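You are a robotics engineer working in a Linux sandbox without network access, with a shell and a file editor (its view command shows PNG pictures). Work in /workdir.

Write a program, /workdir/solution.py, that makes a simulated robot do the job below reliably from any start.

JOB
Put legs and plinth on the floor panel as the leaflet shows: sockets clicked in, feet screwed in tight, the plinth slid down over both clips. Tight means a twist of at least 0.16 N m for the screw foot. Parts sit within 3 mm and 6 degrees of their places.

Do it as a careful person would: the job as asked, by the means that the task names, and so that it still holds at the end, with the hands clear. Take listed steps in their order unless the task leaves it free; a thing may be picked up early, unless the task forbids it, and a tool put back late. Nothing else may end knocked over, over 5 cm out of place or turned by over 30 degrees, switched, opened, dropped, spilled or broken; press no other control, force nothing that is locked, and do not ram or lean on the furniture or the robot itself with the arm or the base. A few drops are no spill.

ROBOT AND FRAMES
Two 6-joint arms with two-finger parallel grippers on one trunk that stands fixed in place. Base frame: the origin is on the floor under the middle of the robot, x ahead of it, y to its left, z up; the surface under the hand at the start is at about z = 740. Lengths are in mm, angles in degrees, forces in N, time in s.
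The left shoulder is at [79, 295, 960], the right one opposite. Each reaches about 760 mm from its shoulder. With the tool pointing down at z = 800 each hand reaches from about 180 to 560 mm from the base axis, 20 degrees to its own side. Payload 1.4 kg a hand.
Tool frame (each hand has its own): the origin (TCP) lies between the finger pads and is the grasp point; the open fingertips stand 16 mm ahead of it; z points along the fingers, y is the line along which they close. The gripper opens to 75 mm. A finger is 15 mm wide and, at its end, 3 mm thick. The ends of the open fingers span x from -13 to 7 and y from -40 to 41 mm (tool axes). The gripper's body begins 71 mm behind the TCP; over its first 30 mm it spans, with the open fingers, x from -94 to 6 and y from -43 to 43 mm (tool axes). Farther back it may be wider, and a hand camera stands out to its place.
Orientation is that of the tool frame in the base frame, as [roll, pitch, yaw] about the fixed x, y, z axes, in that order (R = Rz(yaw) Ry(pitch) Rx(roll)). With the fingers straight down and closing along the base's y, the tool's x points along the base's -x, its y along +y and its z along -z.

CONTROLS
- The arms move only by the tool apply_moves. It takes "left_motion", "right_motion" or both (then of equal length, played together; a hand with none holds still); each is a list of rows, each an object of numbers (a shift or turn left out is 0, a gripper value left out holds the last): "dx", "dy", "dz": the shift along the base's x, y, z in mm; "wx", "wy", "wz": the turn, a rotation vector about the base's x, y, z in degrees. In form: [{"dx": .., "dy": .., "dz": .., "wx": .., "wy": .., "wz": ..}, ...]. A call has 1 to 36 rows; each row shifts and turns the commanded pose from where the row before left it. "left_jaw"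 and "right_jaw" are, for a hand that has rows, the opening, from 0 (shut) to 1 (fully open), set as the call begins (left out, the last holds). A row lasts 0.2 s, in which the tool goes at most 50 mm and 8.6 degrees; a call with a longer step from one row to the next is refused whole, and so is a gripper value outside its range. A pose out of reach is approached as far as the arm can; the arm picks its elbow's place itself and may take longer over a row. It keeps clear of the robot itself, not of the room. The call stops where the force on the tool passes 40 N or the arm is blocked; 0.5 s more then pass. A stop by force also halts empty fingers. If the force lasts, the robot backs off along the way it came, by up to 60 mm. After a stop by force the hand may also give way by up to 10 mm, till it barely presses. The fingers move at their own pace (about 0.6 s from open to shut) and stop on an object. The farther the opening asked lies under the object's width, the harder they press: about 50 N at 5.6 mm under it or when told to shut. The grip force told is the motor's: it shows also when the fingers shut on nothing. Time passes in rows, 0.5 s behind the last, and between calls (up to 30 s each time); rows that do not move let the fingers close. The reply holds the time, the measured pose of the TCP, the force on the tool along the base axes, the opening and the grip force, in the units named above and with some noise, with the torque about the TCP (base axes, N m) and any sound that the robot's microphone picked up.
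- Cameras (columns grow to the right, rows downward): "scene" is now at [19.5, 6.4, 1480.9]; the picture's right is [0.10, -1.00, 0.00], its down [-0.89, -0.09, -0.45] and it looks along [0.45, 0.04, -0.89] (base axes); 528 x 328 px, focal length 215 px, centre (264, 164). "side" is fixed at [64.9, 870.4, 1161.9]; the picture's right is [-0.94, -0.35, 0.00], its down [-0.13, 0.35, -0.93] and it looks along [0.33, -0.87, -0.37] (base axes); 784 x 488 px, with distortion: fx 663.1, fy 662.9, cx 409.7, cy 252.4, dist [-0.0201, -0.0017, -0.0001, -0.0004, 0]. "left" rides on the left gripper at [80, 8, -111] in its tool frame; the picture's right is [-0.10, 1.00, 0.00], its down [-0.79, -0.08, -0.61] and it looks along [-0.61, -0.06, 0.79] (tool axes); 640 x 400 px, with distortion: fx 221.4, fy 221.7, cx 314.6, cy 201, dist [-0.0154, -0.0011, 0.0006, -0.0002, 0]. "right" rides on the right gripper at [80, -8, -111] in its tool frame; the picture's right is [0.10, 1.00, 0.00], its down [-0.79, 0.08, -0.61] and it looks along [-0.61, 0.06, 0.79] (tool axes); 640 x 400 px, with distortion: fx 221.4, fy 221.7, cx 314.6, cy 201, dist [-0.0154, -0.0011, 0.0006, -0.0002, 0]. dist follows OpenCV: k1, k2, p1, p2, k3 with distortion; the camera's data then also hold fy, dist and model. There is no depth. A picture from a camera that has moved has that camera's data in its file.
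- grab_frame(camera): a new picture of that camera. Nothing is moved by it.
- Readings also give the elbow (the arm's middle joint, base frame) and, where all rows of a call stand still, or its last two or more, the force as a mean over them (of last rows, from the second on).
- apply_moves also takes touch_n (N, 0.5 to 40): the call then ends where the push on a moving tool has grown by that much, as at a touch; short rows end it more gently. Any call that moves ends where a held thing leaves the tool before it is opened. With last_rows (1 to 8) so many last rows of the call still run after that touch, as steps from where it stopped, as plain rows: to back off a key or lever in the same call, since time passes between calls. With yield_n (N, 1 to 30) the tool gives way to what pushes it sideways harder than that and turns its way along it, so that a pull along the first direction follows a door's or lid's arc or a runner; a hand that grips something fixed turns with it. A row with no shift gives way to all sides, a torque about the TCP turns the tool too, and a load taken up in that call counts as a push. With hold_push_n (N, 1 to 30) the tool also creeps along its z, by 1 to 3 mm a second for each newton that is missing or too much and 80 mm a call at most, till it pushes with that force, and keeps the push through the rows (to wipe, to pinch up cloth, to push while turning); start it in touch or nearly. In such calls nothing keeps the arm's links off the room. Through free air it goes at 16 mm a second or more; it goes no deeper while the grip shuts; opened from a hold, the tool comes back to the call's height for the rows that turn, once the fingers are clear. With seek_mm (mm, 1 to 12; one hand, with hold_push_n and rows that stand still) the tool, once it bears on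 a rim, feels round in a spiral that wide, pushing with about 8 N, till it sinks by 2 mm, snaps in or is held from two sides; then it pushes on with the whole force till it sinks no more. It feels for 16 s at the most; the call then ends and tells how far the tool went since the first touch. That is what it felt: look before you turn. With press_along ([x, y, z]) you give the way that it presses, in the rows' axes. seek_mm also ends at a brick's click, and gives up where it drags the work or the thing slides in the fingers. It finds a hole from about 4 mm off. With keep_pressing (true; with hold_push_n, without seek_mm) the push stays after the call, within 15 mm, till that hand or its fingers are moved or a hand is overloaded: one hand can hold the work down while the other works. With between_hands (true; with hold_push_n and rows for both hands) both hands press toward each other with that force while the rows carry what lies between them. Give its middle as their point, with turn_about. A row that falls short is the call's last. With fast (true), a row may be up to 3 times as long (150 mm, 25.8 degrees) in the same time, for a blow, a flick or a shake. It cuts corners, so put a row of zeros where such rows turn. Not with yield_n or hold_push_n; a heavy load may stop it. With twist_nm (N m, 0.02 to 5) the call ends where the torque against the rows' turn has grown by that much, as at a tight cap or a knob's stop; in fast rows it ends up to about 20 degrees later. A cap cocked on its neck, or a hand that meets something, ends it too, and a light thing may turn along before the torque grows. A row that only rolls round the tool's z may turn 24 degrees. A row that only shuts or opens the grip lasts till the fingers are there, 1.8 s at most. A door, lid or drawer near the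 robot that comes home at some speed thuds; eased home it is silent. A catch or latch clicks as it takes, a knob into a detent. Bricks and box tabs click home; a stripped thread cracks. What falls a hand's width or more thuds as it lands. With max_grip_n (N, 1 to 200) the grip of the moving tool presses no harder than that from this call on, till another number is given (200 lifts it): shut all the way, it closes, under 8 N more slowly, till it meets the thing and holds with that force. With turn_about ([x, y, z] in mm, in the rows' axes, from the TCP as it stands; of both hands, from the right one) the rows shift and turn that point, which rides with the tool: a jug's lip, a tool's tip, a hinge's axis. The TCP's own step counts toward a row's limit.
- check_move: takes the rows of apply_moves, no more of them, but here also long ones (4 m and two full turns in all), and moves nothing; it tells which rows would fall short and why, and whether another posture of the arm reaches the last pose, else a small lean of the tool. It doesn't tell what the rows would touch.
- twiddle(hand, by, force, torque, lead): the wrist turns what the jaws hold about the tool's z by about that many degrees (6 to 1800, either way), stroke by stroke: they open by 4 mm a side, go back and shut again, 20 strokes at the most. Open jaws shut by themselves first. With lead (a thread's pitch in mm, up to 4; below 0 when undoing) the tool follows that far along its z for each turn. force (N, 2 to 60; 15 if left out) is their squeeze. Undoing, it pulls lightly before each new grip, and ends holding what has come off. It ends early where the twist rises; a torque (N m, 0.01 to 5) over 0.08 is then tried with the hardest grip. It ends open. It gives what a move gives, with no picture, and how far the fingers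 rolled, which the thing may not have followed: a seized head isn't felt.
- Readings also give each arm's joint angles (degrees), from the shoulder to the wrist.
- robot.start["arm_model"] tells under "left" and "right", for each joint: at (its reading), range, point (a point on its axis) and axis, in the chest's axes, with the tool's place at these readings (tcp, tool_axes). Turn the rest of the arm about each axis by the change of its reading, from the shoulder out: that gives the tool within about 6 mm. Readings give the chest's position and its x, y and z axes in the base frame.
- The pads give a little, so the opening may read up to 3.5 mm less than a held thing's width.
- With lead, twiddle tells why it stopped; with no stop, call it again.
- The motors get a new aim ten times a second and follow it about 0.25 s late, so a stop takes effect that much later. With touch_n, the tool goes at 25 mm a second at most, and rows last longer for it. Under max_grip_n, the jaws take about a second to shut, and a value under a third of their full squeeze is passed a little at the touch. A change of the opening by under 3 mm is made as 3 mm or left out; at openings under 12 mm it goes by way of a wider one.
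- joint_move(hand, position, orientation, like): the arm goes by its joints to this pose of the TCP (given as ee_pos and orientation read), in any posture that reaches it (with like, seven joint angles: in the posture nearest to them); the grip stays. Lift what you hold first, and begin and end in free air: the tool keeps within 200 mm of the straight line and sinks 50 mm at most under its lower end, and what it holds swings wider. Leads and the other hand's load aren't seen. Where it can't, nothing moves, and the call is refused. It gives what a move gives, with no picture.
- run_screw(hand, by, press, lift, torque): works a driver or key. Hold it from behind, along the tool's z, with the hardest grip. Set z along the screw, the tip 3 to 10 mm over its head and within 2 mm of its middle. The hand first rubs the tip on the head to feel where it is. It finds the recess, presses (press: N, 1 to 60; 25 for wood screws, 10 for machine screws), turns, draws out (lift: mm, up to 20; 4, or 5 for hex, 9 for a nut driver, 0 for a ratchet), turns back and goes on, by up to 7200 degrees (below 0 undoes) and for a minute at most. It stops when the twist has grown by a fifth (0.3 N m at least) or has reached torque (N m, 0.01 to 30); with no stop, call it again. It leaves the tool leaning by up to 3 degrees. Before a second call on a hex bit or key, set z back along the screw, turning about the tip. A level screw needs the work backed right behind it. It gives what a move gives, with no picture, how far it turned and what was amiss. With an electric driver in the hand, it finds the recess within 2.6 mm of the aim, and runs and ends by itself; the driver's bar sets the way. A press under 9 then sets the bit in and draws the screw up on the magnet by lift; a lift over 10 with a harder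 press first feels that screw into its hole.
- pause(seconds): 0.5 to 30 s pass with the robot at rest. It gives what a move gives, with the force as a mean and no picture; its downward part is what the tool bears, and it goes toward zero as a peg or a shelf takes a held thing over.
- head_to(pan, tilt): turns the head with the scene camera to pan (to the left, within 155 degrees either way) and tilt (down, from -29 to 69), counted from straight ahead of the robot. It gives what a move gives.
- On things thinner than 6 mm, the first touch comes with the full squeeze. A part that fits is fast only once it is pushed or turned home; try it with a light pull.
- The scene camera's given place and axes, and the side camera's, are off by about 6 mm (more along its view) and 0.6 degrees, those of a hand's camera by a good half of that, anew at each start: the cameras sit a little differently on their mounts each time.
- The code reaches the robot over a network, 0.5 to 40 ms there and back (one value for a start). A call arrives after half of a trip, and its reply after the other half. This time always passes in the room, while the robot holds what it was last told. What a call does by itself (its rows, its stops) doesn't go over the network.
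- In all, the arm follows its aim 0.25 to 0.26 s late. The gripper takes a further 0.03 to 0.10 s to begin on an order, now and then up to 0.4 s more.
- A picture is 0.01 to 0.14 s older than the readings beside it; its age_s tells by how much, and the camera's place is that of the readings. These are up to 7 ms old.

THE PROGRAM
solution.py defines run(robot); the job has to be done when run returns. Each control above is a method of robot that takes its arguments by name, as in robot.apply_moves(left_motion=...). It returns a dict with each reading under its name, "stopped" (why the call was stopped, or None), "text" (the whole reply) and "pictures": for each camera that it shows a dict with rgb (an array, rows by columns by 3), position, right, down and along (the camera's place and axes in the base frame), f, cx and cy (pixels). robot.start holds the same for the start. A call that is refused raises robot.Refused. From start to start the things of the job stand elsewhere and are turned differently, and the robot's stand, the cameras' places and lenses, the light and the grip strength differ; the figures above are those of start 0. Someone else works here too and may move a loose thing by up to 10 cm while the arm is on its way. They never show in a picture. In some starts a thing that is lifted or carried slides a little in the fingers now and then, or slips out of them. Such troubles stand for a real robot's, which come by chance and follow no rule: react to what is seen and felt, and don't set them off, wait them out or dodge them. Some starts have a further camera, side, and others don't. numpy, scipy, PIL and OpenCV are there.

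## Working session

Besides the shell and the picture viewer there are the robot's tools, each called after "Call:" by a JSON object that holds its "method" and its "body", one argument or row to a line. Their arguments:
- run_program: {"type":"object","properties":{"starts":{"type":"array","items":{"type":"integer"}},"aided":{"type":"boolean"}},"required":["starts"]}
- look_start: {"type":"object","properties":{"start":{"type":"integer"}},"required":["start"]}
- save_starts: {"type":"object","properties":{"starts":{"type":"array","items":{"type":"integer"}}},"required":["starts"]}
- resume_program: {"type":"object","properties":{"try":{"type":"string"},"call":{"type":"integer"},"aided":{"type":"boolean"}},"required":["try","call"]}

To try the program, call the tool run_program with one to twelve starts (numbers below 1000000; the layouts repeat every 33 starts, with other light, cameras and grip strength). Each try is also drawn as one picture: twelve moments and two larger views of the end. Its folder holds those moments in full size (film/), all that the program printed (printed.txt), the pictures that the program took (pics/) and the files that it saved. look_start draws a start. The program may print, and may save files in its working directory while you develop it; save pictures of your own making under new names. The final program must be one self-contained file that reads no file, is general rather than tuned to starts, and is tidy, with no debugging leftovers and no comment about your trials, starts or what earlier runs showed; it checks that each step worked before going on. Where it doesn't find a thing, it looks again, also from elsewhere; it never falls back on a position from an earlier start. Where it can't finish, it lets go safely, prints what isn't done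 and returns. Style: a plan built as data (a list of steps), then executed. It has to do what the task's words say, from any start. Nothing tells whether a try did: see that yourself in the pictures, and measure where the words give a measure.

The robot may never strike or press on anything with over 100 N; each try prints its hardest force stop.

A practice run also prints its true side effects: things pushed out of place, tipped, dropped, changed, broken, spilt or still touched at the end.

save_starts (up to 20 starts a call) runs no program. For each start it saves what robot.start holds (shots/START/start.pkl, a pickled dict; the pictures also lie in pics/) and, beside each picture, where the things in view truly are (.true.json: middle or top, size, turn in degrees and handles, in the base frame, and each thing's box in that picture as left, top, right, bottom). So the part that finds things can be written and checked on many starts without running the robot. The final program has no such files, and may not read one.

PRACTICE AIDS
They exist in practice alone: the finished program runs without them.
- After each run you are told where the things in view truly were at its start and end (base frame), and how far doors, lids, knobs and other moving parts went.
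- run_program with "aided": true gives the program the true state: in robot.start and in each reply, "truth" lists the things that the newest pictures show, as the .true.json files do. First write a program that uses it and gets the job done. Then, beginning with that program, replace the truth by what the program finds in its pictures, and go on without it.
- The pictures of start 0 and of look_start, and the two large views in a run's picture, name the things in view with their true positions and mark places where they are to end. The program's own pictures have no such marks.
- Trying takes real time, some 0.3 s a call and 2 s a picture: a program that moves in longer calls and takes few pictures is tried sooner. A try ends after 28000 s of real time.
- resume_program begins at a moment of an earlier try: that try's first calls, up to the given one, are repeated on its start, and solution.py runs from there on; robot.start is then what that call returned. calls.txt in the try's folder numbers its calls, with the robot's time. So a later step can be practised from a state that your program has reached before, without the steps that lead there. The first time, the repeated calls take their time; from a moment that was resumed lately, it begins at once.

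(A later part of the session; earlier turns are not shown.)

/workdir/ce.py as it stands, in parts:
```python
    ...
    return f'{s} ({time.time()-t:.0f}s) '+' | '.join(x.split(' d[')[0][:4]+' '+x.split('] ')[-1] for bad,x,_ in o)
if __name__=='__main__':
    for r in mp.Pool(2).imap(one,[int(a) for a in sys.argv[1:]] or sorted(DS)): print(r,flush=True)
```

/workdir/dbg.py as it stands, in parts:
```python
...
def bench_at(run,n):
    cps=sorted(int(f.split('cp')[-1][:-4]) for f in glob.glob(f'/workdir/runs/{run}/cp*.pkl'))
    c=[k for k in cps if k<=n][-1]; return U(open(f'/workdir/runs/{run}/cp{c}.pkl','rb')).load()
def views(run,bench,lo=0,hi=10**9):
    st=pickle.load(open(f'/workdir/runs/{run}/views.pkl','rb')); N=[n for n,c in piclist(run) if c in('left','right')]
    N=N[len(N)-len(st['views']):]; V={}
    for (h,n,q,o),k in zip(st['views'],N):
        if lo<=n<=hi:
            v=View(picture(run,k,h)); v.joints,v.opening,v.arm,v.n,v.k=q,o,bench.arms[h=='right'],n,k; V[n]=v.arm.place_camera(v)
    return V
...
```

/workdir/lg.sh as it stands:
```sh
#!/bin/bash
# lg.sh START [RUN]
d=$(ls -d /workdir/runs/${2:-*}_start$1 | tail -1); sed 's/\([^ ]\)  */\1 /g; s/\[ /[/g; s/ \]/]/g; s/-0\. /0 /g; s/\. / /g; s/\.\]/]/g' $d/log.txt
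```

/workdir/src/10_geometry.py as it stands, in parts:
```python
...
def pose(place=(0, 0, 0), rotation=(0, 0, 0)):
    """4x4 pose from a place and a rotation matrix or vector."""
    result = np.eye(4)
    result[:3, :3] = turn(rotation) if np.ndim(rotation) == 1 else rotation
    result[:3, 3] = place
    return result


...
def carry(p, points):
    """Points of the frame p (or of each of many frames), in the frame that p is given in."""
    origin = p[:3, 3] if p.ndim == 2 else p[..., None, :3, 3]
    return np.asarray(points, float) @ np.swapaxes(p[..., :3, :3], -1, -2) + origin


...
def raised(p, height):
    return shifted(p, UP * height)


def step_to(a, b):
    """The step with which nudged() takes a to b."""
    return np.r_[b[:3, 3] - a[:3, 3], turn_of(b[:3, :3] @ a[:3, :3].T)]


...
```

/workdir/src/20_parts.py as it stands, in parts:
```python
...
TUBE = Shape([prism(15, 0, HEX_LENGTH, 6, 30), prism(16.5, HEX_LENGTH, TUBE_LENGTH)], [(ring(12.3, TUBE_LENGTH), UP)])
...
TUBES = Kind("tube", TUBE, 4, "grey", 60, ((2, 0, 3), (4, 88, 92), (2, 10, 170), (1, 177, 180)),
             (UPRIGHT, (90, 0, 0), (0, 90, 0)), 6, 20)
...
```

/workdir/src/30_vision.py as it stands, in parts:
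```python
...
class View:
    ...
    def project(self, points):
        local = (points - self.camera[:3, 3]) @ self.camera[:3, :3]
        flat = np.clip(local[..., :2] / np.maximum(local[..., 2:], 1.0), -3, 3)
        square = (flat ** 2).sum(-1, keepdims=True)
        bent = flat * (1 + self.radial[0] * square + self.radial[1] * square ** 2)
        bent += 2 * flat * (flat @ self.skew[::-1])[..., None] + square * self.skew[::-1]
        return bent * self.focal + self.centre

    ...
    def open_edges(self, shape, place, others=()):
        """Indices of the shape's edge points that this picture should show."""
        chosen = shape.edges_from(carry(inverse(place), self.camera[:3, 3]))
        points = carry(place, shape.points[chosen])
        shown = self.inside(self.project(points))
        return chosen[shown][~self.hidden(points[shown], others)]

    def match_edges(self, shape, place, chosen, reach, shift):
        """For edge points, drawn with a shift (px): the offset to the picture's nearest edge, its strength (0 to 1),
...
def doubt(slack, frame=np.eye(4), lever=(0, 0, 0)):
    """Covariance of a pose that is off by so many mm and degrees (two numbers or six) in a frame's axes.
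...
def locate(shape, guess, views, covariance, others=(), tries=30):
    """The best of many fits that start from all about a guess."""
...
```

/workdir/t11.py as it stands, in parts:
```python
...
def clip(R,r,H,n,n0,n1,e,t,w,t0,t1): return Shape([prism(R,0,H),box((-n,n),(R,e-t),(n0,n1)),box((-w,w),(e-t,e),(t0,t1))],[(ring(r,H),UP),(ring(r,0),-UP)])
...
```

```bash
cd /workdir; ./lg.sh 0 | awk '/== put in tube 1/,/== put in clip 1/' | grep -v "^confirm.*\(foot\|clip\|plinth\)\|^      \(foot\|clip\|plinth\)\|plan_move\|^sits.*True" | cut -c1-200 | head -120
```

```text
== put in tube 1 #206 t=396.2 real=550
put_in( tube 1 ) #206
 choose_part #206 tube<[403.5 227 749.3] y104 t0> Move(3.9 left w33 at goal [-3 -20 -17] <[511.6 103.8 764] y88 t0> last)
 confirm #208 True tube<[405.1 227.9 748.1] y110 t1> 0.50/126[2 1 -1 0 0 5] 0.30/126[-3 2 1 2 0 -26] TRUE d[9 5 -2] y-90 t0
 take #212 o32.2 e[-0.7 0 -0.4 -0.2 -0.2 0.3] tool [1 -21 5]
 lift_off #214 0.27/137[-3 -2 1 -1 2 0] 0.37/108[-22 1 -11 1 31 -5] TRUE d[8 5 1] y-98 t1
SETBACK the tube can't be made out in the fingers
== find the panel and the parts #216 t=414.6 real=570
free_hands( ) #216
 set_down( <[343 4.8 758] y58 t0> ) #219
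  confirm #230 False tube<[354.6 -6.1 771.8] y58 t3> 0.29/155[1 -2 2 -1 0 1] 0.34/152[1 -5 13 -7 2 6] 0.11/157[0 -4 -5 -3 0 -8] 0.16/157[-3 -2 -3 0 1 -15] TRUE d[49 -2 42] y-127 t90
SETBACK the tube didn't stay where it was set down
== find the panel and the parts #230 t=434.5 real=599
free_hands( ) #230
confirm #268 True tube<[223.7 423.7 749.6] y100 t1> 0.57/478[0 0 0 0 0 0] 0.33/472[0 2 1 1 0 9] TRUE d[7 5 1] y-140 t0
confirm #268 True tube<[331.8 227 749.5] y-78 t0> 0.56/601[-1 1 1 0 0 3] 0.28/607[-1 -1 1 3 2 -13] TRUE d[8 5 -1] y-90 t0
confirm #268 False tube<[354.6 -6.1 771.8] y58 t3> 0.10/560[1 3 1 2 -1 -11] 0.08/575[-2 -1 0 0 -2 0] TRUE d[49 -2 42] y-127 t90
confirm #268 True tube<[561.3 258.2 739.6] y-53 t1> 0.57/436[-1 -1 1 0 0 -1] 0.38/431[-2 0 0 -1 -1 -8] TRUE d[8 4 -0] y9 t0
survey #277 panel <[426.1 2.7 758] y-92 t0> missing [('tube', 1)]
      tube<[223.7 423.7 749.6] y100 t1>
      tube<[331.8 227 749.5] y-78 t0>
      tube<[561.3 258.2 739.6] y-53 t1>
== put in tube 1 #277 t=568.4 real=724
put_in( tube 1 ) #277
 choose_part #277 tube<[331.8 227 749.5] y-78 t0> Move(4.8 left w33 at goal [-6 -19 -32] <[510.4 104.3 764] y-92 t0> last)
 confirm #280 True tube<[333.4 226.7 748.8] y-76 t1> 0.49/142[2 0 -1 0 -1 2] 0.26/138[0 3 0 0 1 -30] TRUE d[9 4 -1] y-90 t0
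 take #285 o31.9 e[0.1 0.4 -0.6 0.1 0.1 0] tool [-2 -21 -16]
 lift_off #287 0.46/145[1 0 1 -1 0 0] TRUE d[10 4 -1] y-90 t0
 sight #289 0.56/143[0 0 0 0 0 0] P0.62/476[-2 -2 0 0 0 0] e[0.7 5 39.1 -0.2 0.3 0.6] F[-1.3 0.9 -0.8]
 sight #291 0.56/142[0 0 0 0 0 0] P0.63/465[0 0 0 0 0 0] e[0.3 3.2 28.4 -0.3 -0.1 0.1] F[-0.3 0.2 0.5]
 stir #295 6 e[-2.6 1 3.1 0.3 0.4 0.1] F[0 -0.1 6] (8s)
 stir #296 7 e[-1.7 1.1 3.1 0.4 0.3 -0.1] F[0.7 -1.3 5.6] (8s)
 stir #297 7 e[-1.7 -0.5 2.6 0.2 0.5 0.2] F[1.4 -0.6 5.2] (8s)
 stir #298 8 e[-1.3 -0.8 3.1 -0.1 0.1 -0.1] F[2.6 -0.9 5.4] (6s)
 stir #299 7 e[1.5 -1.4 -11.9 -0.1 0.4 -0.1] F[-1.9 1 0] (7s)
 sight #300 0.65/111[0 0 0 0 0 0] P0.69/418[0 0 1 0 0 0] e[1.3 -1 3.5 0.2 -0.1 15.9] F[-1.9 1 0]
 work_down #301 True e[0.1 0 -0.4 0.2 0.1 0.1] F[-0.9 -0.5 1]
 sits #306 True tube 1 P0.70/416[0 0 0 0 0 0] 0.68/101[1 0 -2 1 0 0] TRUE d[7 5 1] y-91 t0
== put in tube 2 #306 t=626.0 real=803
put_in( tube 2 ) #306
 choose_part #306 tube<[561.3 258.2 739.6] y-53 t1> Move(7.6 left w33 at goal [-22 -36 -60] <[500.1 -107 764] y-93 t0> last)
 confirm #308 True tube<[562.4 258.7 738.6] y-51 t0> 0.65/163[1 0 -1 0 0 2] 0.38/165[1 1 -1 0 1 5] TRUE d[9 5 -1] y9 t0
 take #312 o32.0 e[-0.8 0.3 -1.1 -0.2 0.1 0.2] tool [-7 -40 -20]
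 lift_off #314 0.67/140[0 -1 2 0 1 1] TRUE d[10 4 -1] y9 t1
 sight #316 0.66/140[-1 3 1 2 1 -1] P0.71/247[1 0 0 0 0 0] e[-1.8 5.6 42.8 0.9 0.9 -1] F[-1.9 0.7 -0.1]
 sight #318 0.63/139[1 -2 -1 0 0 0] P0.71/247[0 0 0 0 0 0] e[2.4 1.9 26.1 -0.4 0 0.2] F[0 0.3 -0.9]
 stir #322 6 e[1 1.1 -7.9 0.5 -0.2 0] F[3.8 -3.6 1.5] (9s)
 sight #323 0.73/83[-2 4 -1 4 2 0] P0.70/234[2 2 0 0 0 0] e[-1.9 3.7 -0.6 4.1 1.8 0.3] F[3.8 -3.6 1.5]
 sight #325 0.69/138[1 -2 2 -3 -2 0] P0.71/249[0 -1 0 0 0 0] e[-2.2 3.1 32.7 1.9 0.6 -0.4] F[-0.6 0.8 -1.7]
 sight #327 0.67/139[0 0 0 0 0 0] P0.70/245[1 0 0 0 0 0] e[-2.1 0.6 21.7 0.3 -0.1 -0.1] F[0.4 0.1 0.3]
 stir #331 6 e[-1.9 0.6 -8.1 0.4 0.9 -0.4] F[2.2 -2.3 1.1] (10s)
 sight #332 0.74/82[0 1 0 0 0 -1] P0.70/236[0 1 -1 0 0 0] e[-0.8 1.6 1.6 0.9 0.4 -0.8] F[2.2 -2.3 1.1]
 stir #334 5 e[-1 -1.5 3.1 -0.6 0.7 -0.2] F[2 -0.1 4.2] (14s)
 work_down #334 True e[-1 -1.5 2.1 -0.6 0.7 -0.2] F[2 -0.1 4.2] (19s)
 sits #339 True tube 2 P0.73/219[0 0 -1 0 0 0] 0.64/108[0 0 -2 0 1 0] TRUE d[9 5 -3] y-32 t1
== put in tube 3 #339 t=678.1 real=897
put_in( tube 3 ) #339
 choose_part #339 tube<[223.7 423.7 749.6] y100 t1> Move(3.6 left w33 at goal [0 0 -47] <[331 111.8 764] y28 t0> last)
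 confirm #341 True tube<[225.7 423.5 748.7] y101 t1> 0.58/119[2 0 -1 0 -1 1] 0.33/121[2 2 1 -1 -2 -2] TRUE d[8 5 -0] y-140 t0
 take #345 o31.1 e[0.4 0.7 0.4 0.2 0.2 0] tool [0 0 26]
 lift_off #347 0.60/125[2 1 -1 0 -1 0] TRUE d[9 5 -0] y-140 t0
 sight #349 0.67/127[0 0 0 0 0 0] P0.63/579[0 -2 1 0 0 0] e[-0.2 4.2 38 -0.1 0.3 0.4] F[-0.3 0.1 -0.5]
 sight #351 0.64/127[0 0 0 0 0 0] P0.63/577[0 -1 1 0 0 0] e[1 3.4 30.5 -0.2 0.1 0.3] F[-1.1 0.6 -0.8]
 stir #355 6 e[0.5 -0.6 -8.5 -0.1 0.1 0] F[1.3 0.2 -0.8] (11s)
 sight #356 0.58/92[0 0 0 0 0 0] P0.62/583[1 1 1 0 0 0] e[0.3 -0.4 0.7 0 0 -0] F[1.3 0.2 -0.8]
 work_down #357 True e[0.5 -1.2 -1.6 -0.2 -0.1 -0] F[-0.2 -0.9 3.5]
 sits #362 True tube 3 P0.68/532[0 1 2 0 0 0] 0.79/90[0 1 -1 1 0 0] TRUE d[9 5 1] y147 t0
== put in tube 4 #362 t=715.9 real=957
put_in( tube 4 ) #362
SETBACK no tube was found
== find the panel and the parts #362 t=715.9 real=957
free_hands( ) #362
survey #409 panel <[425.7 2.6 758] y-92 t0> missing []
      tube<[347.3 -22.1 771] y55 t92> (119s)
== put in tube 4 #409 t=843.2 real=1076
put_in( tube 4 ) #409
 choose_part #409 tube<[347.3 -22.1 771] y55 t92> Move(26.0 left w33 at goal [0 0 20] <[382.9 21.7 774.5] y110 t90> rest) (7s)
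 confirm #412 True tube<[349.2 -25.4 771.7] y54 t90> 0.42/154[2 -3 1 -18 16 0] 0.25/153[1 -4 3 2 3 1] TRUE d[9 3 -4] y-127 t90
 confirm #415 True tube<[345.8 -23.4 775.4] y54 t92> 0.55/143[-3 2 4 -1 -1 0] 0.26/143[-3 2 6 2 1 0] TRUE d[6 6 -1] y-127 t90
 take #421 o31.7 e[0.4 1.4 0.5 0 0.1 -0] tool [-5 -7 143] (6s)
 lift_off #423 0.58/145[0 0 0 1 0 0] TRUE d[6 6 -0] y-127 t90
 set_down( <[298.7 -9.9 774.5] y-69 t90> ) #423
  confirm #434 True tube<[295.5 -6.8 777.4] y-70 t90> 0.63/145[0 0 0 0 0 0] 0.47/148[-3 3 3 48 18 0] 0.27/147[-3 2 4 7 -1 -1] TRUE d[8 6 2] y111 t90
 confirm #437 True tube<[297.5 -8.6 774.8] y-71 t92> 0.38/123[2 -2 -3 -2 2 0] 0.23/120[2 0 -3 -4 -3 3] TRUE d[10 4 -2] y111 t90
 confirm #439 False tube<[297.5 -8.6 774.8] y-71 t92> 0.37/126[1 0 -1 0 0 0] 0.21/130[1 2 -1 -5 -3 2] TRUE d[10 4 -2] y111 t90
SETBACK the tube isn't where it was
== find the panel and the parts #439 t=921.6 real=1159
free_hands( ) #439
confirm #477 True tube<[296.6 -8.2 773.1] y-69 t90> 0.51/544[-1 0 -2 1 -2 0] 0.31/544[-2 2 3 15 0 2] TRUE d[9 5 -2] y111 t90
survey #477 panel <[424.9 0.8 758] y-92 t0> missing []
      tube<[296.6 -8.2 773.1] y-69 t90> (70s)
== put in tube 4 #477 t=997.2 real=1229
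put_in( tube 4 ) #477
 choose_part #477 tube<[296.6 -8.2 773.1] y-69 t90> Move(15.0 left w33 at goal [-29 -66 -41] <[320.4 -99.8 764] y-92 t0> last)
 confirm #479 True tube<[297.3 -8.7 773.1] y-70 t91> 0.41/126[1 -1 0 0 1 0] 0.24/127[-1 4 -2 -1 -1 0] TRUE d[9 4 -2] y111 t90
 take #485 o31.1 e[0.2 -0.4 -1.4 0.1 -0.1 0.1] tool [-18 18 18] (6s)
 lift_off #487 0.59/130[0 -1 0 -1 1 1] TRUE d[11 5 -2] y103 t90
 sight #489 0.63/130[-2 2 1 -1 -1 0] P0.55/207[1 1 -1 0 0 0] e[0.2 3.3 40.2 -1.2 -0.7 0.8] F[-0.3 -0.1 -0.1]
 sight #491 0.63/133[3 -3 -1 -2 -2 0] P0.55/253[0 1 -1 0 0 1] P0.55/253[0 1 -1 0 0 1] e[1.6 0.2 26.3 -2.3 -1.7 -0.8] F[-0.1 0.7 0.4]
 stir #495 6 e[-1.7 0.2 -5.9 0.7 0.7 0] F[1.7 -2.8 1.3] (11s)
 sight #496 0.71/93[-1 1 2 1 1 0] P0.57/311[-1 1 -1 0 0 -1] e[-0.2 -0.3 10.4 1.3 1.6 0.5] F[1.7 -2.8 1.3]
 stir #499 5 e[-1.4 -1.5 3 -0.3 0.1 -0.3] F[-1 1.5 2.8] (15s)
 work_down #499 True e[-1.4 -1.5 2 -0.3 0.1 -0.3] F[-1 1.5 2.8] (24s)
 sits #504 False tube 4 P0.56/225[0 0 0 0 0 -1] 0.74/113[-1 -1 6 2 1 0] TRUE d[6 7 1] y-33 t0
 confirm #504 True tube<[316.1 -94.4 763.8] y-97 t4> 0.74/106[-2 1 -1 4 3 -3] 0.70/109[1 -2 -2 -1 -1 -8] TRUE d[6 5 -0] y-33 t0
SETBACK tube 4 doesn't sit as it should
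== put in tube 4 #504 t=1057.6 real=1316
put_in( tube 4 ) #504
 choose_part #504 tube<[316.1 -94.4 763.8] y-97 t4> Move(2.8 right w33 at goal [1 -10 11] <[318 -94.7 764] y-94 t0> last)
 confirm #507 True tube<[317.3 -96 763.7] y-94 t1> 0.70/94[1 -2 0 -4 -2 2] 0.70/94[1 -2 0 -4 -2 2] TRUE d[6 6 -0] y-33 t0
 take #513 o32.0 e[-0.6 -0.1 -0.9 -0.4 -0.2 -0.1] tool [0 -9 11]
 work_down #514 True e[-0.4 -1.2 -0.6 0 0.1 -0.1] F[1.4 0.1 3.6]
 sits #519 True tube 4 P0.63/685[-2 0 1 0 0 1] 0.69/94[0 0 -2 0 0 0] TRUE d[6 6 1] y-33 t0
== put in clip 1 #519 t=1082.6 real=1340
```

```bash
cd /workdir; cat > t1.py <<'EOF'
from dbg import *
run='032_start0'; b=bench_at(run,206); V=views(run,b,206,520); arm=b.arms[0]
def show(v,shape,T,others=(),size=420):
    ch=v.open_edges(shape,T,others); f,s,J,ac,w=v.match_edges(shape,T,ch,2,np.zeros(2))
    uv=v.project(carry(T,shape.points[ch])); a=np.maximum(uv.min(0)-20,0).astype(int); e=(uv.max(0)+20).astype(int)
    im=(255*(v.image[a[1]:e[1],a[0]:e[0],::-1]/255)**.8).clip(0,255).astype(np.uint8); sc=size/max(im.shape[:2])
    im=cv2.resize(im,None,fx=sc,fy=sc,interpolation=cv2.INTER_CUBIC); im2=im.copy()
    for p,k in zip((uv-a+.5)*sc-.5,s*np.exp(-(f/.8)**2)): cv2.circle(im2,(int(p[0]),int(p[1])),1,(0,int(255*min(1,k*1.5)),int(255*(1-min(1,k*1.5)))),-1)
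    return [np.ascontiguousarray(x[::-1,::-1]) for x in (im,im2)]
if __name__=='__main__':
    ims=[]
    T=pose((405.1,227.9,748.1),(0,0,110)); f=locate(TUBE,T,[V[208]],doubt((3,3))); print(f.support); ims+=show(V[208],TUBE,f.place)
    T=raised(f.place,35); f=locate(TUBE,T,[V[214]],doubt((3,3))); print(f.support,step_to(T,f.place)); ims+=show(V[214],TUBE,f.place)
    b2=bench_at(run,477); T=b2.loose[[p.kind for p in b2.loose].index(TUBES)].place
    for n in (439,479): f=locate(TUBE,T,[V[n]],doubt((3,3))); print(f.support); ims+=show(V[n],TUBE,f.place)
    mos(ims,4)
EOF
python3 t1.py
```

```text
0.4619133117006987
0.267916416221203 [-2.48  0.77 -2.57 -0.39  1.25  0.28]
0.368426680513248
0.40708012400806604
```

View /workdir/v/a.png

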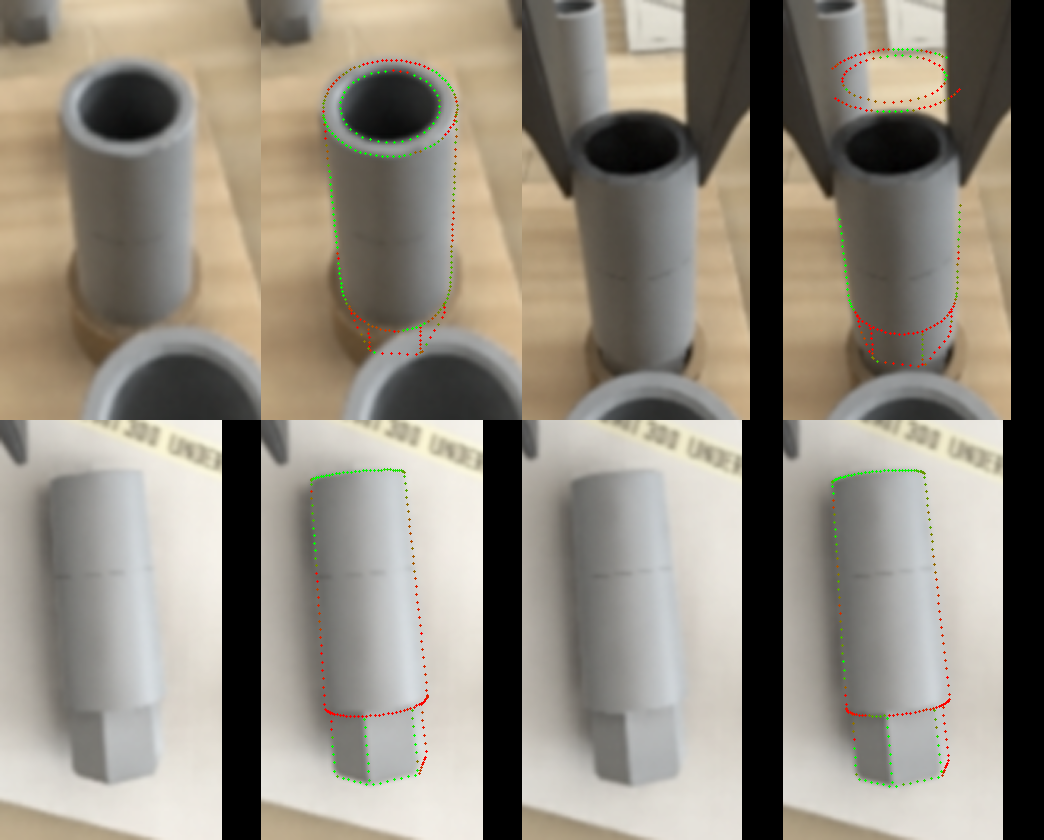

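```bash
cd /workdir; ./lg.sh 0 | grep -B22 "SETBACK foot 3" | cut -c1-170; echo; ./lg.sh 24 | grep -B25 "SETBACK foot 3" | cut -c1-170
```

```text
 spin #766 o52.7 F[0.3 0.1 0.3] T0.07 (13s)
 pull #771 False yaw -38 F[0.5 -0.9 0] T0.10 (24s)
 pull #779 True yaw 54 F[1.4 -1.1 0.3] T0.75 (33s)
 sits #784 True foot 2 P0.62/626[0 0 0 0 0 0] 0.71/91[0 0 0 0 0 0] TRUE d[7 5 -0] y-119 t0
== put in foot 3 #784 t=1599.4 real=2363
put_in( foot 3 ) #784
 plan_move #784 Move(4.7 right w54 at goal [11 -23 51] <[325.4 109.8 838] y-173 t0> last)
 plan_move #784 Move(4.5 right w54 at goal [10 -18 57] <[325.4 109.8 838] y147 t0> last)
 choose_part #784 foot<[318.7 -306.4 749.5] y133 t1> Move(4.5 right w54 at goal [10 -18 57] <[325.4 109.8 838] y147 t0> last)
 confirm #786 True foot<[319.3 -303.4 748.5] y133 t1> 0.70/98[1 3 -1 1 -1 0] TRUE d[6 6 -0] y-84 t2
 take #790 o52.7 e[-0.5 0.1 -1 0.3 -0.1 -0] tool [9 -20 42]
 lift_off #792 0.63/102[1 1 0 0 -1 1] TRUE d[6 6 -0] y-83 t2
 plan_move #792 Move(2.5 right w54 at goal [10 -17 55] <[325.4 109.8 838] y147 t0> last)
 sight #794 0.63/102[0 0 0 0 0 0] P0.63/416[-1 0 0 0 0 0] e[1.5 -0.2 37.7 0 -0.3 0.2] F[0.2 -0.1 -1.1]
 sight #796 0.64/102[0 0 0 0 0 0] P0.62/415[0 1 0 0 0 0] e[0.4 -0.5 25.9 0.1 -0.2 0.1] F[-0.1 0.5 0.1]
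 sight #800 0.63/84[0 0 0 0 0 0] P0.62/395[0 -1 1 0 0 0] e[-2.6 -3.4 5.7 -0.9 0.7 0.1] F[0.2 -0.2 0.2]
 sight #802 0.63/102[0 0 0 0 0 0] P0.62/424[1 0 0 0 0 0] e[-4 -3.9 27.1 -1.6 0.9 -0.4] F[0.6 0.7 -0.7]
 sight #804 0.63/101[0 0 0 0 0 0] P0.62/410[1 -1 1 0 0 0] e[-2.4 -0.3 18.9 -0.2 0.7 -0.6] F[-0.1 0.8 -0.3]
 sight #807 0.67/84[0 0 0 0 0 0] P0.59/395[0 0 1 0 0 0] e[-1.9 -4.1 6.6 -0.8 0.3 0.5] F[-0.2 0.1 0]
 sight #809 0.64/101[0 0 0 0 0 0] P0.61/421[0 1 0 0 0 0] e[-1.8 -4.1 32.2 -0.6 0.1 0.2] F[-0.3 -0.1 -0.4]
 sight #811 0.65/101[0 0 0 0 0 0] P0.60/416[0 0 0 0 0 0] e[0.4 -0.8 24.9 0.4 -0.3 -0.1] F[1 0.8 0]
 sight #815 0.63/85[0 0 0 0 0 0] P0.61/390[0 0 1 0 0 0] e[-2.6 -4 5.5 -1.2 0.7 0.3] F[-0.1 0.2 -0.7]
SETBACK foot 3 didn't find its way in

 spin #594 o52.8 F[-0.5 0.5 1.4] T0.07 (15s)
 spin #596 o53.4 F[0.5 -1 -0.1] T0.02 (12s)
 spin #598 o52.8 F[0.2 -1 0.3] T0.00 (12s)
 spin #600 o53.1 F[1.2 0.2 0.2] T0.03
 pull #611 True yaw 15 F[1.4 -1 1.1] T0.50 (48s)
 sits #616 True foot 2 P0.66/387[1 -1 1 0 0 0] 0.65/93[0 0 -2 0 0 0] TRUE d[-9 -3 3] y-89 t1
== put in foot 3 #616 t=1200.3 real=1894
put_in( foot 3 ) #616
 plan_move #616 Move(4.4 right w54 at goal [13 -23 58] <[254.5 155.8 838] y149 t0> last)
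 plan_move #616 Move(5.4 right w54 at goal [26 -34 71] <[254.5 155.8 838] y149 t0> last)
 choose_part #616 foot<[345.3 -173.4 749] y104 t2> Move(4.4 right w54 at goal [13 -23 58] <[254.5 155.8 838] y149 t0> last)
 confirm #618 True foot<[346.7 -174.8 749.2] y104 t1> 0.67/103[1 -1 0 -1 -2 0] TRUE d[-8 -2 -1] y-90 t0
 take #622 o52.2 e[-0.8 0 -1.5 0 -0.2 -0.1] tool [4 -25 14]
 lift_off #624 0.60/102[1 -1 1 -1 -1 2] TRUE d[-8 -3 0] y-89 t0
 plan_move #624 Move(2.5 right w54 at goal [13 -22 56] <[254.5 155.8 838] y149 t0> last)
 sight #626 0.56/103[-1 1 0 0 1 -2] P0.59/421[-1 0 0 0 0 0] e[1.1 -0.8 37.1 0.8 1.5 -1.6] F[-0.2 -1.7 -1.7]
 sight #628 0.54/101[0 0 0 0 0 0] P0.60/417[-1 0 0 0 0 0] e[0.7 -2.5 23.6 0.5 0.2 -0.1] F[-0.2 -0.1 -0.9]
 sight #632 0.66/80[0 0 0 0 0 0] P0.61/398[0 -1 1 0 0 0] e[-2.5 -3.7 4.1 -1.2 0.1 0.3] F[0.3 0.1 0.7]
 sight #634 0.55/100[1 1 -1 1 0 0] P0.60/415[0 1 1 0 0 0] e[-2.3 -2 28.8 -1.4 0.2 0.3] F[0.5 0.3 -0.4]
 sight #636 0.56/100[0 0 0 0 0 0] P0.61/417[0 -1 0 0 0 0] e[-1.4 1.6 23.3 -0.4 -0.2 0.2] F[0.1 0 -0.3]
 stir #640 6 e[-2.4 -6.1 -8.1 -1.1 0.6 -0.2] F[-1.4 -3.8 -0.7] (15s)
 sight #641 0.71/81[1 1 0 2 -2 0] P0.61/383[-1 0 0 0 0 0] e[-1.7 -4.7 2.9 1.3 -1.1 -0.1] F[-1.4 -3.8 -0.7]
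 sight #643 0.63/100[0 0 0 0 0 0] P0.56/413[1 0 0 0 0 0] e[-2.8 -3.7 31.6 1.1 -0.9 -0.4] F[0.1 0 -1.3]
 sight #645 0.61/100[0 0 0 0 0 0] P0.57/419[0 -1 0 0 0 0] e[-0.1 1.2 28.1 1.1 0 -0.1] F[-1 -1 -0.7]
 sight #648 0.69/81[0 0 0 0 0 0] P0.63/389[0 0 1 0 0 0] e[-1.1 -5.1 3.3 -1.2 0.8 -0.1] F[0.5 0.3 -0.3]
SETBACK foot 3 didn't find its way in
```

```bash
cd /workdir; ./lg.sh 7 | grep -B42 "SETBACK tube 1" | cut -c1-150 | grep -v plan_move; echo; ./lg.sh 15 | grep -B42 "SETBACK tube 1" | cut -c1-150 | grep -v "plan_move\|stir"
```

```text
 take #183 o32.3 e[-0.8 0.5 -1.2 0.1 0.2 0.1] tool [0 -11 2]
 lift_off #185 0.48/155[0 -1 0 1 0 -3] TRUE d[4 -4 -1] y-90 t1
 sight #187 0.51/155[0 0 0 0 0 -1] P0.62/529[0 -1 0 0 0 0] e[-0.4 2 38.5 -0.5 -0.1 -0.1] F[-1 0.4 -0.1]
 sight #189 0.51/155[0 0 0 0 0 0] P0.64/511[0 0 0 0 0 0] e[2.1 -0.7 30.1 -0.1 -0.3 -0.4] F[-0.4 -0.4 -0.1]
 stir #193 6 e[-1.3 1.3 3 0.3 -0.1 0.2] F[0.9 -1.2 5.7]
 stir #194 7 e[-0.1 2.9 3 0.7 -0.1 0.1] F[3.8 -1 4.7]
 stir #195 7 e[1.3 1.3 1.8 0.5 -0.1 0.2] F[1.3 -0.9 3.8] (6s)
 stir #196 8 e[1.6 0.2 2.9 0.2 -0.4 0] F[0.8 0.1 4.5]
 stir #197 7 e[1.9 0.3 2.3 0.1 -0.4 -0.1] F[1.3 -0.3 4.6]
 stir #198 7 e[0.6 0.3 2.8 -0.2 -0.4 -0.1] F[-0.6 -0.1 4.1] (7s)
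 stir #199 7 e[2.6 0.5 2.1 0 -0.8 0.1] F[-1 1.2 2.4] (6s)
 stir #200 7 e[-0.2 -0.7 3 -0.2 -0.1 0] F[-1.3 0.7 3.2] (6s)
 stir #201 9 e[1.3 -0.1 4.5 0.1 -0.5 0.3] F[-0.8 1 3] (7s)
 stir #202 9 e[1.7 1.2 2.9 0.4 -0.7 0.2] F[-0.4 0.6 3.9]
 sight #203 0.56/136[-1 0 0 0 1 1] P0.60/495[1 1 0 0 0 0] e[0.9 -0.6 17.3 0.5 -0.2 -3.5] F[-0.4 0.6 3.9]
 sight #205 0.50/157[0 0 0 0 0 1] P0.61/530[0 -1 1 0 0 0] e[-0.4 0.4 32.6 0.6 0.3 -3] F[0.1 -0.6 -0.8]
 sight #207 0.51/156[0 0 0 0 0 0] P0.64/505[0 0 0 0 0 0] e[-0.6 -1.4 24.7 0.3 0.3 0.2] F[0.9 0.8 -0.2]
 stir #211 6 e[0.4 0.3 2.9 -0.2 0 0.1] F[1.6 -1.1 3.5]
 stir #212 7 e[0.6 0.3 2.7 -0.2 -0.1 0] F[1.6 -0.3 4]
 stir #213 7 e[0.2 0.2 2.9 -0.1 0 -0.1] F[1.8 -1.4 3.3]
 stir #214 8 e[0.5 0 3.2 -0.2 0 -0.2] F[1.3 -0.3 4.4] (6s)
 stir #215 7 e[0.9 -0.2 2.5 -0.6 0.1 -0.4] F[1.5 -0.9 4.3] (6s)
 stir #216 7 e[-0.7 -0.7 2.7 -0.8 0 -0.4] F[-0.7 0.7 3.5] (8s)
 stir #217 7 e[0.9 -0.5 2.1 -0.5 -0.4 -0.3] F[-1.4 1 1.8] (8s)
 stir #218 7 e[-0.8 0.3 2.7 -0.5 0.2 -0.3] F[-1.5 0.9 1.7] (7s)
 stir #219 9 e[0.2 -0.2 4.4 -0.6 -0.2 0.1] F[-3.6 1 0.8] (7s)
 stir #220 9 e[0.5 0.8 3.5 -0.1 -0.3 -0.2] F[-0.8 -0.1 0.8] (6s)
 sight #221 0.56/137[0 0 0 0 0 0] P0.59/504[0 1 0 0 0 0] e[0.7 -0.6 17.1 -0.2 -0.1 -4.2] F[-0.8 -0.1 0.8]
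 sight #223 0.51/154[1 -1 0 0 0 0] P0.61/541[0 0 1 0 0 0] e[2.6 0 35.8 -0.6 -0.5 -4.5] F[1.4 -0.4 0.2]
 sight #225 0.51/155[0 0 0 0 0 0] P0.62/513[0 0 0 0 0 0] e[3.2 1 33 -0.3 -0.5 -0.4] F[-0.7 -0.4 -0.3]
 stir #229 6 e[-3.1 0.5 2.9 0.7 0.3 -0] F[0.1 0.3 3.8]
 stir #230 7 e[-3.2 0.8 3 0.6 0.3 -0.2] F[1.7 -0.4 5.2]
 stir #231 7 e[-5 1.4 2.9 1.1 0.6 -0.2] F[1.4 0.3 5.5] (7s)
 stir #232 8 e[-5.1 1.6 3.1 0.7 0.6 -0.4] F[2.3 -0.4 6.6] (7s)
 stir #233 7 e[-6.9 2.8 2.9 1 1.1 -0.3] F[-0.5 -0.1 5.4] (8s)
 stir #234 7 e[-4.7 -0.8 2.9 0 0.7 -0.3] F[-0.5 1 2.5] (9s)
 stir #235 7 e[-8.5 2.1 3.2 0.7 1.1 -0.5] F[-2.7 1.9 4.8] (8s)
 stir #236 7 e[-2.7 -2.1 2.7 -0.3 0.1 0.1] F[-4.1 1.7 2.8] (9s)
 stir #237 9 e[-4.9 0.3 3.2 0.3 0.5 -0.1] F[-2.4 0.7 2.6] (8s)
 stir #238 9 e[-3.5 0.7 2.9 0.5 0.1 -0.1] F[-4.6 1.6 4.5] (8s)
 sight #239 0.54/137[-1 0 0 0 0 0] P0.60/492[0 0 0 0 0 0] e[-3.5 0.6 18.1 0.7 0.3 -4.1] F[-4.6 1.6 4.5]
SETBACK tube 1 didn't find its way in

 take #328 o31.9 e[0.6 0.3 -0.9 -0.3 -0.2 0.1] tool [0 -21 5]
 lift_off #330 0.40/145[-1 0 2 0 0 0] 0.41/147[-1 0 2 0 0 0] TRUE d[7 5 -1] y-87 t0
 sight #332 0.51/146[0 0 0 0 0 -1] P0.56/482[-4 2 0 0 0 0] e[5.5 -1.5 40.4 -0.2 -0.4 -0.4] F[-0.7 -0.2 -0.5]
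 sight #334 0.51/146[0 0 0 0 0 0] P0.56/477[0 0 0 0 0 0] e[0.6 -0.2 27.2 -0.1 0.3 0.1] F[-0.8 0.7 -1.2]
 sight #348 0.56/125[0 0 0 0 0 0] P0.61/469[0 1 0 0 0 0] e[1.7 -1.2 17 0.6 -0.9 -3.9] F[-2.7 1.7 1.9]
 sight #350 0.50/147[0 0 0 0 0 0] P0.59/494[0 -1 0 0 0 0] e[-0.3 -0.7 35.7 0.8 -0.8 -3.4] F[-0.4 0 -0.7]
 sight #352 0.50/147[0 0 0 0 0 0] P0.57/478[1 1 0 0 0 0] e[-1.7 -3 29.5 -0.1 -0.5 -0.9] F[-0.1 -0.8 0.1]
 sight #366 0.58/124[0 0 0 0 0 0] P0.61/471[-1 1 -1 0 0 0] e[1.4 -1.4 17.2 0.2 0.2 -3.3] F[-2.6 0.5 4.2]
 sight #368 0.53/146[0 0 0 0 0 0] P0.61/494[1 -1 0 0 0 0] e[-0.3 -0.4 31 0.3 0.9 -2.8] F[-3.8 1.4 -0.7]
 sight #370 0.54/147[0 0 0 0 0 0] P0.59/472[-1 0 0 0 0 0] e[-0.8 0 21 0.1 0.8 0.2] F[0.6 -0.7 0.1]
 sight #384 0.60/127[0 0 0 0 0 0] P0.60/472[-1 1 0 0 0 0] e[1.6 -1.3 17.2 0 -0.9 -3.9] F[-4.8 1.6 1.2]
SETBACK tube 1 didn't find its way in
```

```bash
cd /workdir; ./lg.sh 15 | grep -B9 "SETBACK the floor" | cut -c1-190; echo; ./lg.sh 0 | grep -B4 -A14 "SETBACK clip" | cut -c1-190; echo;  ./lg.sh 8 | grep -B4 -A12 "SETBACK clip" | cut -c1-190; echo; ./lg.sh 23 | grep -B5 "SETBACK" | cut -c1-190
```

```text
== put in tube 4 #542 t=1075.7 real=1440
put_in( tube 4 ) #542
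 plan_move #542 Move(12.6 left w33 at goal [-57 -53 -81] <[323.7 -100.3 764] y145 t0> last)
 plan_move #542 Move(12.6 left w33 at goal [-57 -53 -81] <[323.7 -100.3 764] y145 t0> last)
 choose_part #542 tube<[262.8 475.4 755.9] y3 t91> Move(12.6 left w33 at goal [-57 -53 -81] <[323.7 -100.3 764] y145 t0> last)
 confirm #544 True tube<[262.5 474.8 756.8] y3 t90> 0.39/126[0 -1 1 0 1 0] 0.25/121[0 0 1 -1 16 -1] TRUE d[5 6 -0] y3 t90
 take #548 o31.9 e[0.5 -0.8 -1.2 -0.2 0.2 0.2] tool [-17 16 92]
 lift_off #550 0.57/121[1 -2 2 -2 0 1] TRUE d[6 6 0] y4 t90
 plan_move #550 Move(4.4 left w33 at goal [-58 -54 -81] <[323.7 -100.3 764] y145 t0> last)
SETBACK the floor panel isn't where it was

 work_down #591 True e[1.5 -0.8 -2.3 -0.1 -0.2 -0.3] F[-2.6 -1.1 2.5] (43s)
 sight #592 0.87/23[0 0 0 0 0 0] P0.68/260[0 -1 1 0 0 0] e[1.7 -0.7 -1.3 -0.2 -0.1 -0.5] F[-2.6 -1.1 2.5]
 sits #598 False clip 2 0.39/92[0 0 1 -1 0 -2] 0.42/91[0 0 1 0 0 -1] 0.41/89[0 0 1 -1 1 2] 0.51/90[0 0 2 -1 0 3] TRUE d[5 7 1] y88 t0
 confirm #598 True clip<[493.6 -106.9 782.8] y-93 t1> 0.33/103[-4 0 -1 1 0 -1] 0.36/104[-4 0 -1 2 0 -3] 0.47/84[-3 3 1 -1 -1 3] 0.53/71[-4 3 -1 -2 1 0] TRUE d[6 8 -1] y88 t0
SETBACK clip 2 doesn't sit as it should
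== put in clip 2 #598 t=1226.5 real=1607
put_in( clip 2 ) #598
 plan_move #598 Move(11.6 right w42 at goal [-33 16 124] <[493.4 -107.7 784] y-93 t0> last)
 choose_part #598 clip<[493.6 -106.9 782.8] y-93 t1> Move(11.6 right w42 at goal [-33 16 124] <[493.4 -107.7 784] y-93 t0> last)
 confirm #600 True clip<[493.8 -108.1 782.9] y-93 t1> 0.27/31[1 -2 0 0 0 0] 0.21/46[0 -1 0 1 0 4] 0.40/60[0 4 -1 0 0 20] 0.69/48[0 -1 0 0 0 1] TRUE d[6 7 -1] y88 t0
 take #605 o40.3 e[1.1 0.4 0.1 0 0 0] tool [-34 18 124]
 work_down #606 True e[1.1 -0.3 -1.1 -0.3 -0.3 0.5] F[1.2 1.8 1.7]
 sight #607 0.64/60[1 -2 0 0 0 -1] P0.72/421[2 -1 1 0 0 0] e[-0.3 -0.1 -1.6 -0.3 -0.4 0.2] F[1.2 1.8 1.7]
 sits #613 True clip 2 0.43/109[0 -1 1 -2 0 -5] 0.53/94[0 -1 1 -1 0 0] 0.40/109[0 -1 1 -2 0 1] 0.47/107[0 -1 1 -1 1 2] TRUE d[7 5 0] y88 t0
== put in the plinth #613 t=1252.8 real=1637
hang_plinth( the plinth ) #613
 plan_move #613 Move(10.4 right w16 at goal [30 -32 83] <[538.7 -6.4 758] y-93 t0> last)
 choose_part #613 plinth<[366.5 -392.7 748.5] y-180 t0> Move(10.4 right w16 at goal [30 -32 83] <[538.7 -6.4 758] y-93 t0> last)
 confirm #615 True plinth<[367.9 -387.2 748] y180 t4> 0.80/135[1 5 0 3 -1 0] 0.65/183[-1 0 -2 3 -1 0] 0.71/156[2 0 -1 3 -1 0] 0.71/171[1 6 -1 3 -1 0] TRUE d[7 9 -1] y0 t0

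 work_down #321 True e[1.8 -0.1 -0.7 -0.3 -0.1 0.1] F[0.3 -0.3 0.8] (31s)
 sight #322 0.55/43[0 0 0 0 0 0] P0.56/530[1 1 1 0 0 0] e[0.3 -1.5 -1 -0.2 -0.1 -0.2] F[0.3 -0.3 0.8]
 sits #328 False clip 1 0.67/56[1 0 0 1 0 0] 0.66/57[1 0 0 1 0 0] 0.50/81[1 0 0 1 0 2] 0.53/93[1 0 1 1 0 3] TRUE d[-3 5 1] y71 t0
 confirm #328 True clip<[416 214.1 785] y153 t2> 0.68/56[1 2 0 2 0 0] 0.51/81[1 2 0 2 0 3] 0.50/92[1 2 1 2 -1 -4] 0.46/83[1 1 0 1 -1 0] TRUE d[-14 -2 1] y71 t0
SETBACK clip 1 doesn't sit as it should
== put in clip 1 #328 t=603.8 real=893
put_in( clip 1 ) #328
 plan_move #328 Move(10.4 left w42 at goal [-5 9 53] <[415.3 213.9 784] y-87 t0> last)
 choose_part #328 clip<[416 214.1 785] y153 t2> Move(10.4 left w42 at goal [-5 9 53] <[415.3 213.9 784] y-87 t0> last)
 confirm #330 True clip<[416.7 214.2 783.6] y-110 t3> 0.43/98[1 0 0 1 -1 -1] 0.46/96[1 0 -1 1 -1 4] 0.49/89[1 0 0 1 0 -4] 0.59/58[1 0 0 1 0 0] TRUE d[-2 2 -1] y71 t0
 plan_move #330 Move(11.2 left w42 at goal [30 19 -114] <[415.3 213.9 784] y-87 t0> last)
 confirm #332 True clip<[417.1 213.6 783.4] y-110 t3> 0.46/70[1 -1 0 0 0 0] 0.40/75[0 -1 0 0 0 -4] 0.45/77[1 -1 0 0 0 1] 0.64/78[0 -1 0 0 0 0] TRUE d[-1 1 -1] y71 t0
 take #337 o41.2 e[-0.1 1.3 -0.6 0.3 0.1 0.3] tool [38 18 -136] (8s)
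 work_down #338 True e[1 -0.7 -0.4 0.1 -0.4 -0.6] F[-0.5 1 1.3] (7s)
 sight #339 0.52/66[0 1 0 -1 -1 3] P0.69/448[3 -1 1 0 0 0] e[0.5 -1.7 -1.2 -1.1 -1.1 2.2] F[-0.5 1 1.3]
 sight #341 0.63/45[0 0 0 0 0 0] P0.66/467[0 0 1 0 0 0] e[-0.1 -1.5 -1.4 -1.1 -0.5 0.1] F[0.3 -1.5 3]
 sits #347 True clip 1 0.65/57[0 0 0 1 0 0] 0.67/55[0 0 1 1 0 0] 0.49/78[0 0 0 1 0 0] 0.49/91[0 0 1 1 0 1] TRUE d[-3 4 1] y91 t0
--
 work_down #368 True e[0.8 1.2 -0.8 -0.4 0.1 -0.1] F[-1.3 -1.1 1.6] (25s)
 sight #369 0.68/44[0 0 0 0 0 0] P0.57/310[-1 -1 -2 0 -1 0] e[-0.7 -0.1 0.1 -0.3 0.9 -0.5] F[-1.3 -1.1 1.6]
 sits #375 False clip 2 0.55/72[0 0 1 -2 0 0] 0.57/72[0 0 1 -2 0 -1] 0.44/94[0 0 1 -2 0 1] 0.47/111[0 0 0 -2 -1 1] TRUE d[-2 6 -0] y72 t1
 confirm #375 True clip<[425.8 5.3 784.4] y-108 t3> 0.59/71[-1 0 1 -3 -1 -1] 0.45/94[-1 0 1 -3 0 1] 0.58/113[-1 1 0 -3 0 10] 0.40/90[-1 2 0 0 0 2] TRUE d[-3 4 -0] y72 t1
SETBACK clip 2 doesn't sit as it should
== put in clip 2 #375 t=688.5 real=1010
put_in( clip 2 ) #375
 plan_move #375 Move(11.6 right w42 at goal [-42 6 158] <[426.2 4.9 784] y-87 t0> last)
 choose_part #375 clip<[425.8 5.3 784.4] y-108 t3> Move(11.6 right w42 at goal [-42 6 158] <[426.2 4.9 784] y-87 t0> last)
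 confirm #377 True clip<[425.3 4.4 781.9] y-109 t3> 0.45/47[0 -1 -1 1 0 -2] 0.56/41[0 -1 -1 0 0 -3] 0.48/47[0 -1 -1 0 0 -3] 0.60/57[0 -1 -2 0 1 -1] TRUE d[-3 3 -3] y72 t1
 take #383 o40.9 e[0 0.3 3 0.2 0 0.1] tool [-37 16 138] (7s)
 work_down #384 True e[-0.9 -1.7 -1.6 -0.9 -0.3 -0.1] F[-0.2 1.2 2] (9s)
 sight #385 0.53/40[1 -1 0 0 -2 0] P0.55/346[2 -1 1 0 0 0] e[-3 0 -2.5 -1.3 -2.2 -0.5] F[-0.2 1.2 2]
 sits #391 True clip 2 0.35/96[0 0 2 -1 0 2] 0.35/96[0 0 2 -2 0 2] 0.32/107[0 -1 -1 1 0 1] 0.43/95[0 0 2 -1 0 1] TRUE d[-1 1 -0] y96 t1
== put in the plinth #391 t=717.6 real=1047
hang_plinth( the plinth ) #391
 plan_move #391 Move(8.3 right w16 at goal [28 -27 90] <[460.7 109.6 758] y-87 t0> last)

 sits #535 True foot 2 P0.63/368[1 1 0 0 0 0] 0.74/91[-1 0 -1 1 1 0] TRUE d[-2 2 -0] y-81 t0
== screw foot 2 tight #535 t=990.5 real=1844
tighten( foot 2 ) #535
 choose_stroke #535 Stroke(left 30 40 -90)
 confirm #537 True foot<[533.6 121.8 836.7] y153 t1> 0.65/96[0 1 -1 1 0 -1] 0.60/94[3 3 8 1 -1 -1] 0.64/95[2 2 3 1 0 -1] 0.65/96[0 1 -1 1 0 -1] TRUE d[-2 1 -1] y-81 t0
SETBACK something is in the fingers' way
```

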